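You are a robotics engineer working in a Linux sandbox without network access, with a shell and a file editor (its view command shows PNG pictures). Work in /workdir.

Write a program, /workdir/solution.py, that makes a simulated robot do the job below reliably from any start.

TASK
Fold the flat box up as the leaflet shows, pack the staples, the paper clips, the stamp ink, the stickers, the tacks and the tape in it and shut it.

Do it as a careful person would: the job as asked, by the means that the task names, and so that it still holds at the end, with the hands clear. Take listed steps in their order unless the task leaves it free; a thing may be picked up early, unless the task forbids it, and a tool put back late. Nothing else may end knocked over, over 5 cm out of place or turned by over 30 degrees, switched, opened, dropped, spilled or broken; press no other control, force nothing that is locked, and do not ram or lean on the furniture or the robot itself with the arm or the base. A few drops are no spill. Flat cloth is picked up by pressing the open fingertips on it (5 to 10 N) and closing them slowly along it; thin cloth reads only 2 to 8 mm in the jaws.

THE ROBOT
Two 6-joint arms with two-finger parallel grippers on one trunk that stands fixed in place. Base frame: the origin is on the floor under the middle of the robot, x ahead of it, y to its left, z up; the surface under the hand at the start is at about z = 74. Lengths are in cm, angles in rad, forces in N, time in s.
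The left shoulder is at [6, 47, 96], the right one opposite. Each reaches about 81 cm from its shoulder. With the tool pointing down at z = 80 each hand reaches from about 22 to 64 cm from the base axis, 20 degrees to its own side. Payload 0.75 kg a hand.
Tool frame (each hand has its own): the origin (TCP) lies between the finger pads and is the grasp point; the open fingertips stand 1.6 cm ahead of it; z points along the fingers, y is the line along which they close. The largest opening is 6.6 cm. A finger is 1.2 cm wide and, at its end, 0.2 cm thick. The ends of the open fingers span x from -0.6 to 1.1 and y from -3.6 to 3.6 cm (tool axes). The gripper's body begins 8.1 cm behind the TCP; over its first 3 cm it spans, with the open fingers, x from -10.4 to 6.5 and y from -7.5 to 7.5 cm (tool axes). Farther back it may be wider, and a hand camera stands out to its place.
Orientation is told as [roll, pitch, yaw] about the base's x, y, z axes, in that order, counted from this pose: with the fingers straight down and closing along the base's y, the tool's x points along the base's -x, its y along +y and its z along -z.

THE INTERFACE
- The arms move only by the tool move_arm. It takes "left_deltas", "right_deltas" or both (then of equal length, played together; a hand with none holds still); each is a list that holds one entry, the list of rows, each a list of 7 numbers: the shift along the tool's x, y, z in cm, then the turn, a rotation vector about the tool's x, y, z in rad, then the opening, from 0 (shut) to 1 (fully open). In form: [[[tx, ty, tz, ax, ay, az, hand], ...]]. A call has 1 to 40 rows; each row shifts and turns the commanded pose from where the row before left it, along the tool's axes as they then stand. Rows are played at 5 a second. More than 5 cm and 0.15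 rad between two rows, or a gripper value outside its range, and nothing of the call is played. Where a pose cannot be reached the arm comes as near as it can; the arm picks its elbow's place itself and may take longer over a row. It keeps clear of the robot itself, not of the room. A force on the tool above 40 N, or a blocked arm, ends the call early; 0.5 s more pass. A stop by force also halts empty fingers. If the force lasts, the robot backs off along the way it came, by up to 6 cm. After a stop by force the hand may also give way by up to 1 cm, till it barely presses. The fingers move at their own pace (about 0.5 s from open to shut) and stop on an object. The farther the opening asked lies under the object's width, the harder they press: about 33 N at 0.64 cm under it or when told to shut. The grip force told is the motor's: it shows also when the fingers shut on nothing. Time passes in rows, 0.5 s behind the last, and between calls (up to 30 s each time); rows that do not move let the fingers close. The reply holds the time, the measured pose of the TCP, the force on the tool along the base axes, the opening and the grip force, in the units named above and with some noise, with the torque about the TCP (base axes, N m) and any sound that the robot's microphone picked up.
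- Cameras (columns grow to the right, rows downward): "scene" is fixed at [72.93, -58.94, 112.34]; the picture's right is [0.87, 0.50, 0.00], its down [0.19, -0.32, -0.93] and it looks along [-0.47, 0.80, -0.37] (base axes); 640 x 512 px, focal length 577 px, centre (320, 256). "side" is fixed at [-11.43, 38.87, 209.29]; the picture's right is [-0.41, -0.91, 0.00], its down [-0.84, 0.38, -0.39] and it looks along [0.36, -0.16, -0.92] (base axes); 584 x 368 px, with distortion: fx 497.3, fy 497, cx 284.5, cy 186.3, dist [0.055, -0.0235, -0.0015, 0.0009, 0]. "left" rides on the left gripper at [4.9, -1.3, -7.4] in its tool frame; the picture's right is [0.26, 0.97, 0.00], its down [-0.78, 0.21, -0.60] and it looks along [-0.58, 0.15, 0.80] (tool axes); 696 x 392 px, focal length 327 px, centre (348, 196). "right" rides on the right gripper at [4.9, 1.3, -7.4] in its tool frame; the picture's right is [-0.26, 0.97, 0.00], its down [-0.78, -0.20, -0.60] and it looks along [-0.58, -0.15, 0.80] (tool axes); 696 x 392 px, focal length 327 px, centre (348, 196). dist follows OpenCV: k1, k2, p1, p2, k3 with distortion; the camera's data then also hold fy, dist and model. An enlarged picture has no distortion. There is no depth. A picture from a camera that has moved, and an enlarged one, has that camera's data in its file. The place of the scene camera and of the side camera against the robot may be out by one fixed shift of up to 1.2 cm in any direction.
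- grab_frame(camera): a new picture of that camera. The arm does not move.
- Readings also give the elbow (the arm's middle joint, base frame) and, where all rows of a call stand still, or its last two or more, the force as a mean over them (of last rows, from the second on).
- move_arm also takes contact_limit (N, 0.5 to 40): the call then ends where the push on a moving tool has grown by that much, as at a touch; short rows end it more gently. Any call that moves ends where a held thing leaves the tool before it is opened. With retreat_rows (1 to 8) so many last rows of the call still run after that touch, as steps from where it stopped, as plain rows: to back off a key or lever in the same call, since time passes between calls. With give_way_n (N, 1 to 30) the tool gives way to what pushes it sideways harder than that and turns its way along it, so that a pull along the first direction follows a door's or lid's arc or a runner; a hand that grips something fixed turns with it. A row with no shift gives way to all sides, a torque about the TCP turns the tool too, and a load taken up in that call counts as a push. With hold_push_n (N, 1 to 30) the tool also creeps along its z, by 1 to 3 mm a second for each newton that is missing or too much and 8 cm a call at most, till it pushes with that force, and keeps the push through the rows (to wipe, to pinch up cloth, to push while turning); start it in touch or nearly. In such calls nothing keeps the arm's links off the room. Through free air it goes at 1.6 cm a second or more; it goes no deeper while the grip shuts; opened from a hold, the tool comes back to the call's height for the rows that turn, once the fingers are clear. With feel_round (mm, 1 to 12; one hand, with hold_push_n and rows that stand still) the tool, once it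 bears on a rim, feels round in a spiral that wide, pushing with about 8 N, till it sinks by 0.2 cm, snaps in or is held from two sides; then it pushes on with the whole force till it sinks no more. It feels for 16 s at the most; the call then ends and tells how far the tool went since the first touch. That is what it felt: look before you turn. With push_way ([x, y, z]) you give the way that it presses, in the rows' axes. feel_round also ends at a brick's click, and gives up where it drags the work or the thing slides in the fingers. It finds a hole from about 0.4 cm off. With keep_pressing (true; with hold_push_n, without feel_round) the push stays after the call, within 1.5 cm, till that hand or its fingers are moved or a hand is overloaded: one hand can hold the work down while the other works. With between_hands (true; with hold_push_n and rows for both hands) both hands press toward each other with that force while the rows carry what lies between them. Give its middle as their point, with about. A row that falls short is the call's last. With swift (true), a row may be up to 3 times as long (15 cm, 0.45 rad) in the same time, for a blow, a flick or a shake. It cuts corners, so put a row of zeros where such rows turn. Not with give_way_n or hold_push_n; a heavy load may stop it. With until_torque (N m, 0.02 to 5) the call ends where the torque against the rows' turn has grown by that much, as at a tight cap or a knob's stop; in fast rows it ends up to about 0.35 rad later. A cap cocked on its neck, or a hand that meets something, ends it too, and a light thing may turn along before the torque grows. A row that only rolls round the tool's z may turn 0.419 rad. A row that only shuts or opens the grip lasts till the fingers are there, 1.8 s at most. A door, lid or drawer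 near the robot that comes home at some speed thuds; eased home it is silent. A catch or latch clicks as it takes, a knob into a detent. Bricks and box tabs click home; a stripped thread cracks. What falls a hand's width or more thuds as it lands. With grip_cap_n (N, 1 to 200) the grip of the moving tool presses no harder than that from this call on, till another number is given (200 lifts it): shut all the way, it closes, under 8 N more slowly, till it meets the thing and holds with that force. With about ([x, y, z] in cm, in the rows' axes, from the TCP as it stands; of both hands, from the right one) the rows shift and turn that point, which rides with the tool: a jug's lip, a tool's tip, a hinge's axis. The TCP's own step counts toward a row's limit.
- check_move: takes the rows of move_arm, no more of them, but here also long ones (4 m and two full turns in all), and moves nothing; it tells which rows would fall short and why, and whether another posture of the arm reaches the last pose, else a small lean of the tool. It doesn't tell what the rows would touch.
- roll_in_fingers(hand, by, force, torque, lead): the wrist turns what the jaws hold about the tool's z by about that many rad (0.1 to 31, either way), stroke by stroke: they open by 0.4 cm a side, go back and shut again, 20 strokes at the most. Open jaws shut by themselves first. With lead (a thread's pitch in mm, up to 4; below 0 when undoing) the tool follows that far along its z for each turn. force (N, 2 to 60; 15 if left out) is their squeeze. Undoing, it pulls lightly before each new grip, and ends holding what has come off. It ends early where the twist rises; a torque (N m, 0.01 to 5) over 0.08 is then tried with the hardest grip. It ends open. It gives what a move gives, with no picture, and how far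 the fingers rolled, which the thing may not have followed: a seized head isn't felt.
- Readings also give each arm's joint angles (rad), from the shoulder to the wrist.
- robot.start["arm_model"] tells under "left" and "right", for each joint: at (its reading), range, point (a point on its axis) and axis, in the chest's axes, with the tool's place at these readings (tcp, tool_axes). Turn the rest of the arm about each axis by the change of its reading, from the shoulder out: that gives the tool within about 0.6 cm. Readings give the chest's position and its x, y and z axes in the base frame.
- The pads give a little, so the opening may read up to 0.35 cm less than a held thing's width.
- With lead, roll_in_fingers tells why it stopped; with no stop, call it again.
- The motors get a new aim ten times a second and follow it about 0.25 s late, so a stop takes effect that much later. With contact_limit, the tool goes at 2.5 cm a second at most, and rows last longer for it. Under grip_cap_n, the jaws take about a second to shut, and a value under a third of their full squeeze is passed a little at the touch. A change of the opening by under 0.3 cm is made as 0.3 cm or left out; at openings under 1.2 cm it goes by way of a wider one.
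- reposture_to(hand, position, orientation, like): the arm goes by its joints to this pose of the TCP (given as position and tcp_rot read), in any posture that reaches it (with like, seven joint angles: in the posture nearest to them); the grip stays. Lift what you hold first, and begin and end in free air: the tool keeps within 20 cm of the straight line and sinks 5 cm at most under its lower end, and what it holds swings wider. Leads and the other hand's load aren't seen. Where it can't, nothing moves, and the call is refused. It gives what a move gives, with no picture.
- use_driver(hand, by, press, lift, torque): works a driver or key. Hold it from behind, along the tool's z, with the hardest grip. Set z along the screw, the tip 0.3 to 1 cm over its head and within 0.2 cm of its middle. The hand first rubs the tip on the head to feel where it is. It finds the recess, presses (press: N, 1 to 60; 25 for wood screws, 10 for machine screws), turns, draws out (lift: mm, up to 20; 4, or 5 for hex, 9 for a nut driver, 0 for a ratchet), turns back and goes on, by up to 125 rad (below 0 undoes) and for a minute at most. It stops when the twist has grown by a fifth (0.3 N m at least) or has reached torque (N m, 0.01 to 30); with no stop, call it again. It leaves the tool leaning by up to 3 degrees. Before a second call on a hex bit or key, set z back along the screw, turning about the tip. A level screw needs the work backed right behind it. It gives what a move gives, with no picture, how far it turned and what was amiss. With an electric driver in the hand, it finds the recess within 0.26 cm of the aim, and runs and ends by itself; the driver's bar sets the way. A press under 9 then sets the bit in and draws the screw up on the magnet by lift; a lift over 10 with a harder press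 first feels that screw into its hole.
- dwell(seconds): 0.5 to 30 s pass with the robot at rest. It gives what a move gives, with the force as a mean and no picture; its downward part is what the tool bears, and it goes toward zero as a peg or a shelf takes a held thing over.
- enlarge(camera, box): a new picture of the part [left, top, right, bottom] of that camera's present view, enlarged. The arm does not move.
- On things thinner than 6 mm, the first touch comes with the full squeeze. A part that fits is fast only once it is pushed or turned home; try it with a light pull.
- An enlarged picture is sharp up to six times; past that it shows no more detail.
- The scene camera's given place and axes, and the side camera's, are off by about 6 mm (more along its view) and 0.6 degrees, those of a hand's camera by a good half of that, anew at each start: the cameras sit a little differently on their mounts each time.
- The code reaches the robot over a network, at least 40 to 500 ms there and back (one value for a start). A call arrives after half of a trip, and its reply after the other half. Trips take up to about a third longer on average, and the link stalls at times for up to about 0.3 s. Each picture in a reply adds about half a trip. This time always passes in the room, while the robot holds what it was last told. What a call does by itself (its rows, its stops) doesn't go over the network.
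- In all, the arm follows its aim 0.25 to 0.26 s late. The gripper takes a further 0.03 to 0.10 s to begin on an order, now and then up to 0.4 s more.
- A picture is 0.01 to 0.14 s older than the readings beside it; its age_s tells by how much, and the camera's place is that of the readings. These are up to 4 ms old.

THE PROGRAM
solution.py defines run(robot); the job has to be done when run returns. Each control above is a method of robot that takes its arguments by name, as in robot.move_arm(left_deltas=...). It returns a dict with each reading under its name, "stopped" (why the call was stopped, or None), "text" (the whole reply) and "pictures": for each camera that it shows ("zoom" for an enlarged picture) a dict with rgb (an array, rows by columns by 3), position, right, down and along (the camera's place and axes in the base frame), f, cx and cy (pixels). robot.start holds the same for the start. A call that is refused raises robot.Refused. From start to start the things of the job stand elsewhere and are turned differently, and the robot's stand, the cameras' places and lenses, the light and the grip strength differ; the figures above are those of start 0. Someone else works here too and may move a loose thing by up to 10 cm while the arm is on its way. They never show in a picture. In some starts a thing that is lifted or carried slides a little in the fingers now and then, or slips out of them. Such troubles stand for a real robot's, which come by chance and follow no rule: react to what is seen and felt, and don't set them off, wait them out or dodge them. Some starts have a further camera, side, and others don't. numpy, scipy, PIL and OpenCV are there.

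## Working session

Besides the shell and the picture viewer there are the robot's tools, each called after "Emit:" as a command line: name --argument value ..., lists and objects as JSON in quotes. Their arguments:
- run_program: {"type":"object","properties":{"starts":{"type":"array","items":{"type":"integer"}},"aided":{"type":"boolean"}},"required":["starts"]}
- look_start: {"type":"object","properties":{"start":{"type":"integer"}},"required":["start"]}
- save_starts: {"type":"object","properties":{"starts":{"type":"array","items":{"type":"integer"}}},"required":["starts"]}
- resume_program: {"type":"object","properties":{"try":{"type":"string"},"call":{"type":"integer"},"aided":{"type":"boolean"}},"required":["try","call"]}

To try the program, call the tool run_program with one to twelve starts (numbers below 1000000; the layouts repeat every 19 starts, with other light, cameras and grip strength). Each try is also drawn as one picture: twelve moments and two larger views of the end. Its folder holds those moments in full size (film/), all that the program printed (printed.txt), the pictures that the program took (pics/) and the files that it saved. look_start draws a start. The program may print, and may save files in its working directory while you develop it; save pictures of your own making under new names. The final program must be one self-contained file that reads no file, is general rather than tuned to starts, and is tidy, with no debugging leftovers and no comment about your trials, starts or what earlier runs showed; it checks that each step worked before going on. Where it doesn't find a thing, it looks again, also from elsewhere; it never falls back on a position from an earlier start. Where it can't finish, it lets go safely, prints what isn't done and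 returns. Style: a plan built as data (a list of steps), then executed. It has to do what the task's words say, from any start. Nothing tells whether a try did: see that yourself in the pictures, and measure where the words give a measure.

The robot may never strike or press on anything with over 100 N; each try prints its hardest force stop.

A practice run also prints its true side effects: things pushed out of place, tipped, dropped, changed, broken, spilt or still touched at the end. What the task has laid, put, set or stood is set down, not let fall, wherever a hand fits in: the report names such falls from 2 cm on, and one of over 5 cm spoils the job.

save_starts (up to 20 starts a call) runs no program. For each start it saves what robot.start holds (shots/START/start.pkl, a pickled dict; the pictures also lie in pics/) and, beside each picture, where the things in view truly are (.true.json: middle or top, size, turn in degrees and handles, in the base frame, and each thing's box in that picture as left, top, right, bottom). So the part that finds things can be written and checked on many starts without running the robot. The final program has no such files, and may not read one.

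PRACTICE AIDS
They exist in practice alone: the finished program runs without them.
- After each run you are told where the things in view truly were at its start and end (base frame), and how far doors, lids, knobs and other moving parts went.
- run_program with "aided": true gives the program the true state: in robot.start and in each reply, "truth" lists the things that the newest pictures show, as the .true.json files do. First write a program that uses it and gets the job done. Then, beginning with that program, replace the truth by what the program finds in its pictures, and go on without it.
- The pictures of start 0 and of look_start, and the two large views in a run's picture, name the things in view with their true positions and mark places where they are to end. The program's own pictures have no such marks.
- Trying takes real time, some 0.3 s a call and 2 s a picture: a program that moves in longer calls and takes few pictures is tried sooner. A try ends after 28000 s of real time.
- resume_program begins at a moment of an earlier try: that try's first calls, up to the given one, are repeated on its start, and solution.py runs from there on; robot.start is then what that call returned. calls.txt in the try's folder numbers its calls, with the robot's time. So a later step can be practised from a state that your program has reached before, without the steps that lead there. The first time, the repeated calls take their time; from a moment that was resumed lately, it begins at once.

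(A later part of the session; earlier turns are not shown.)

View /workdir/tmp/c319.png

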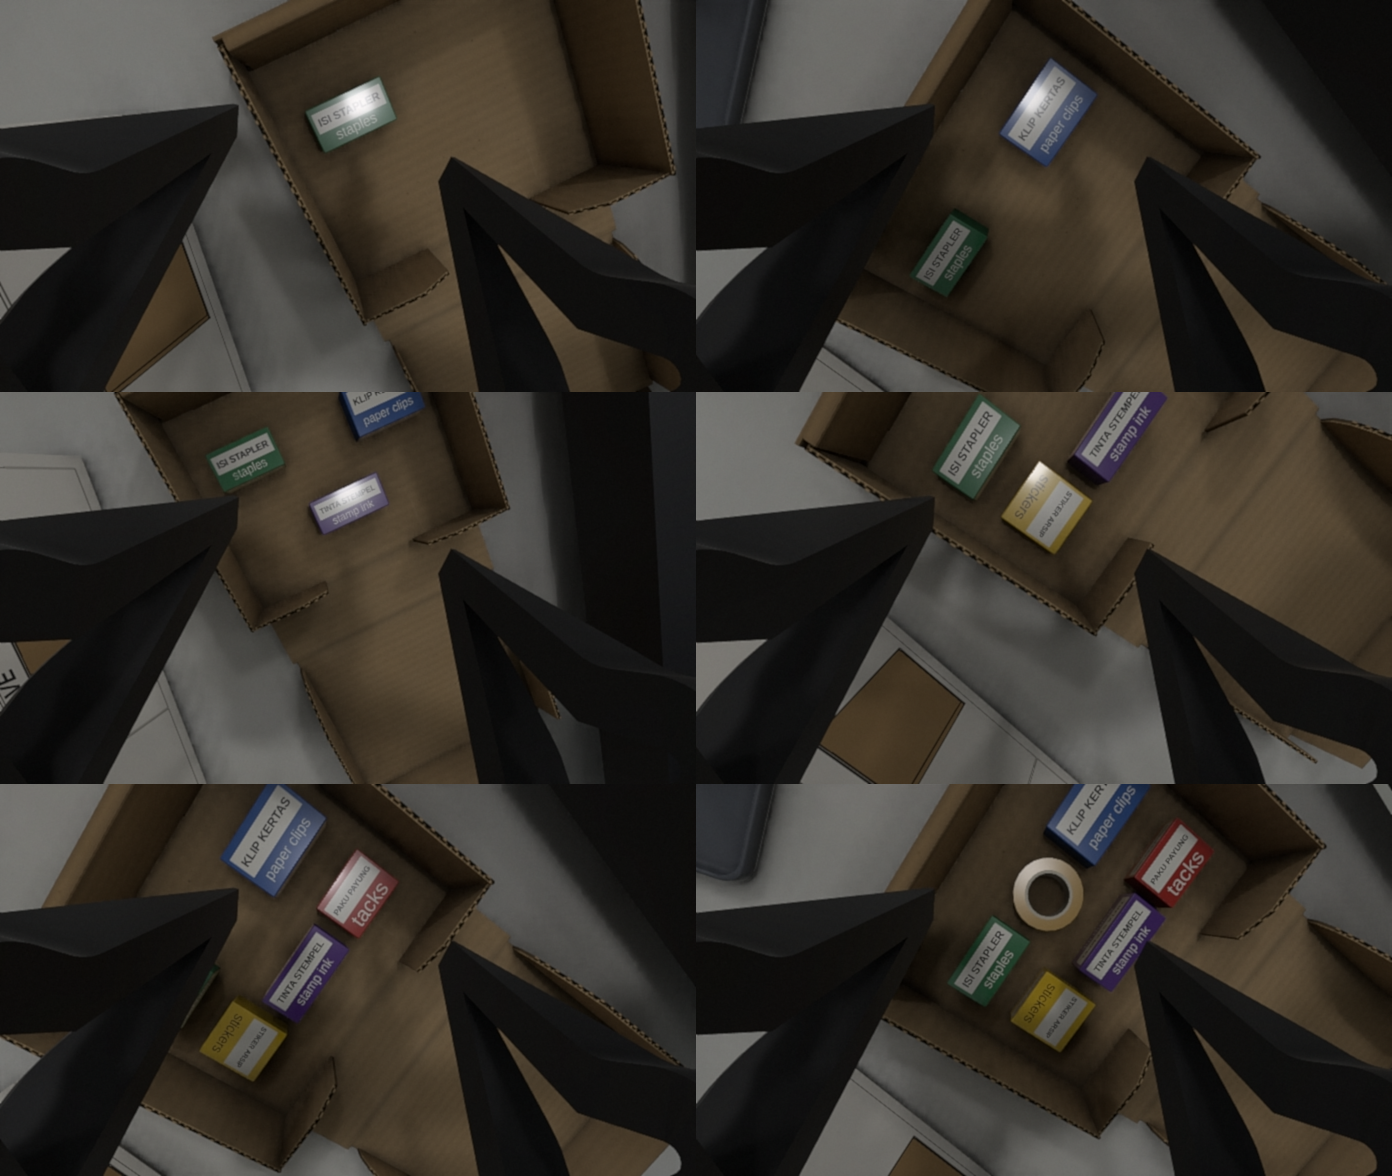

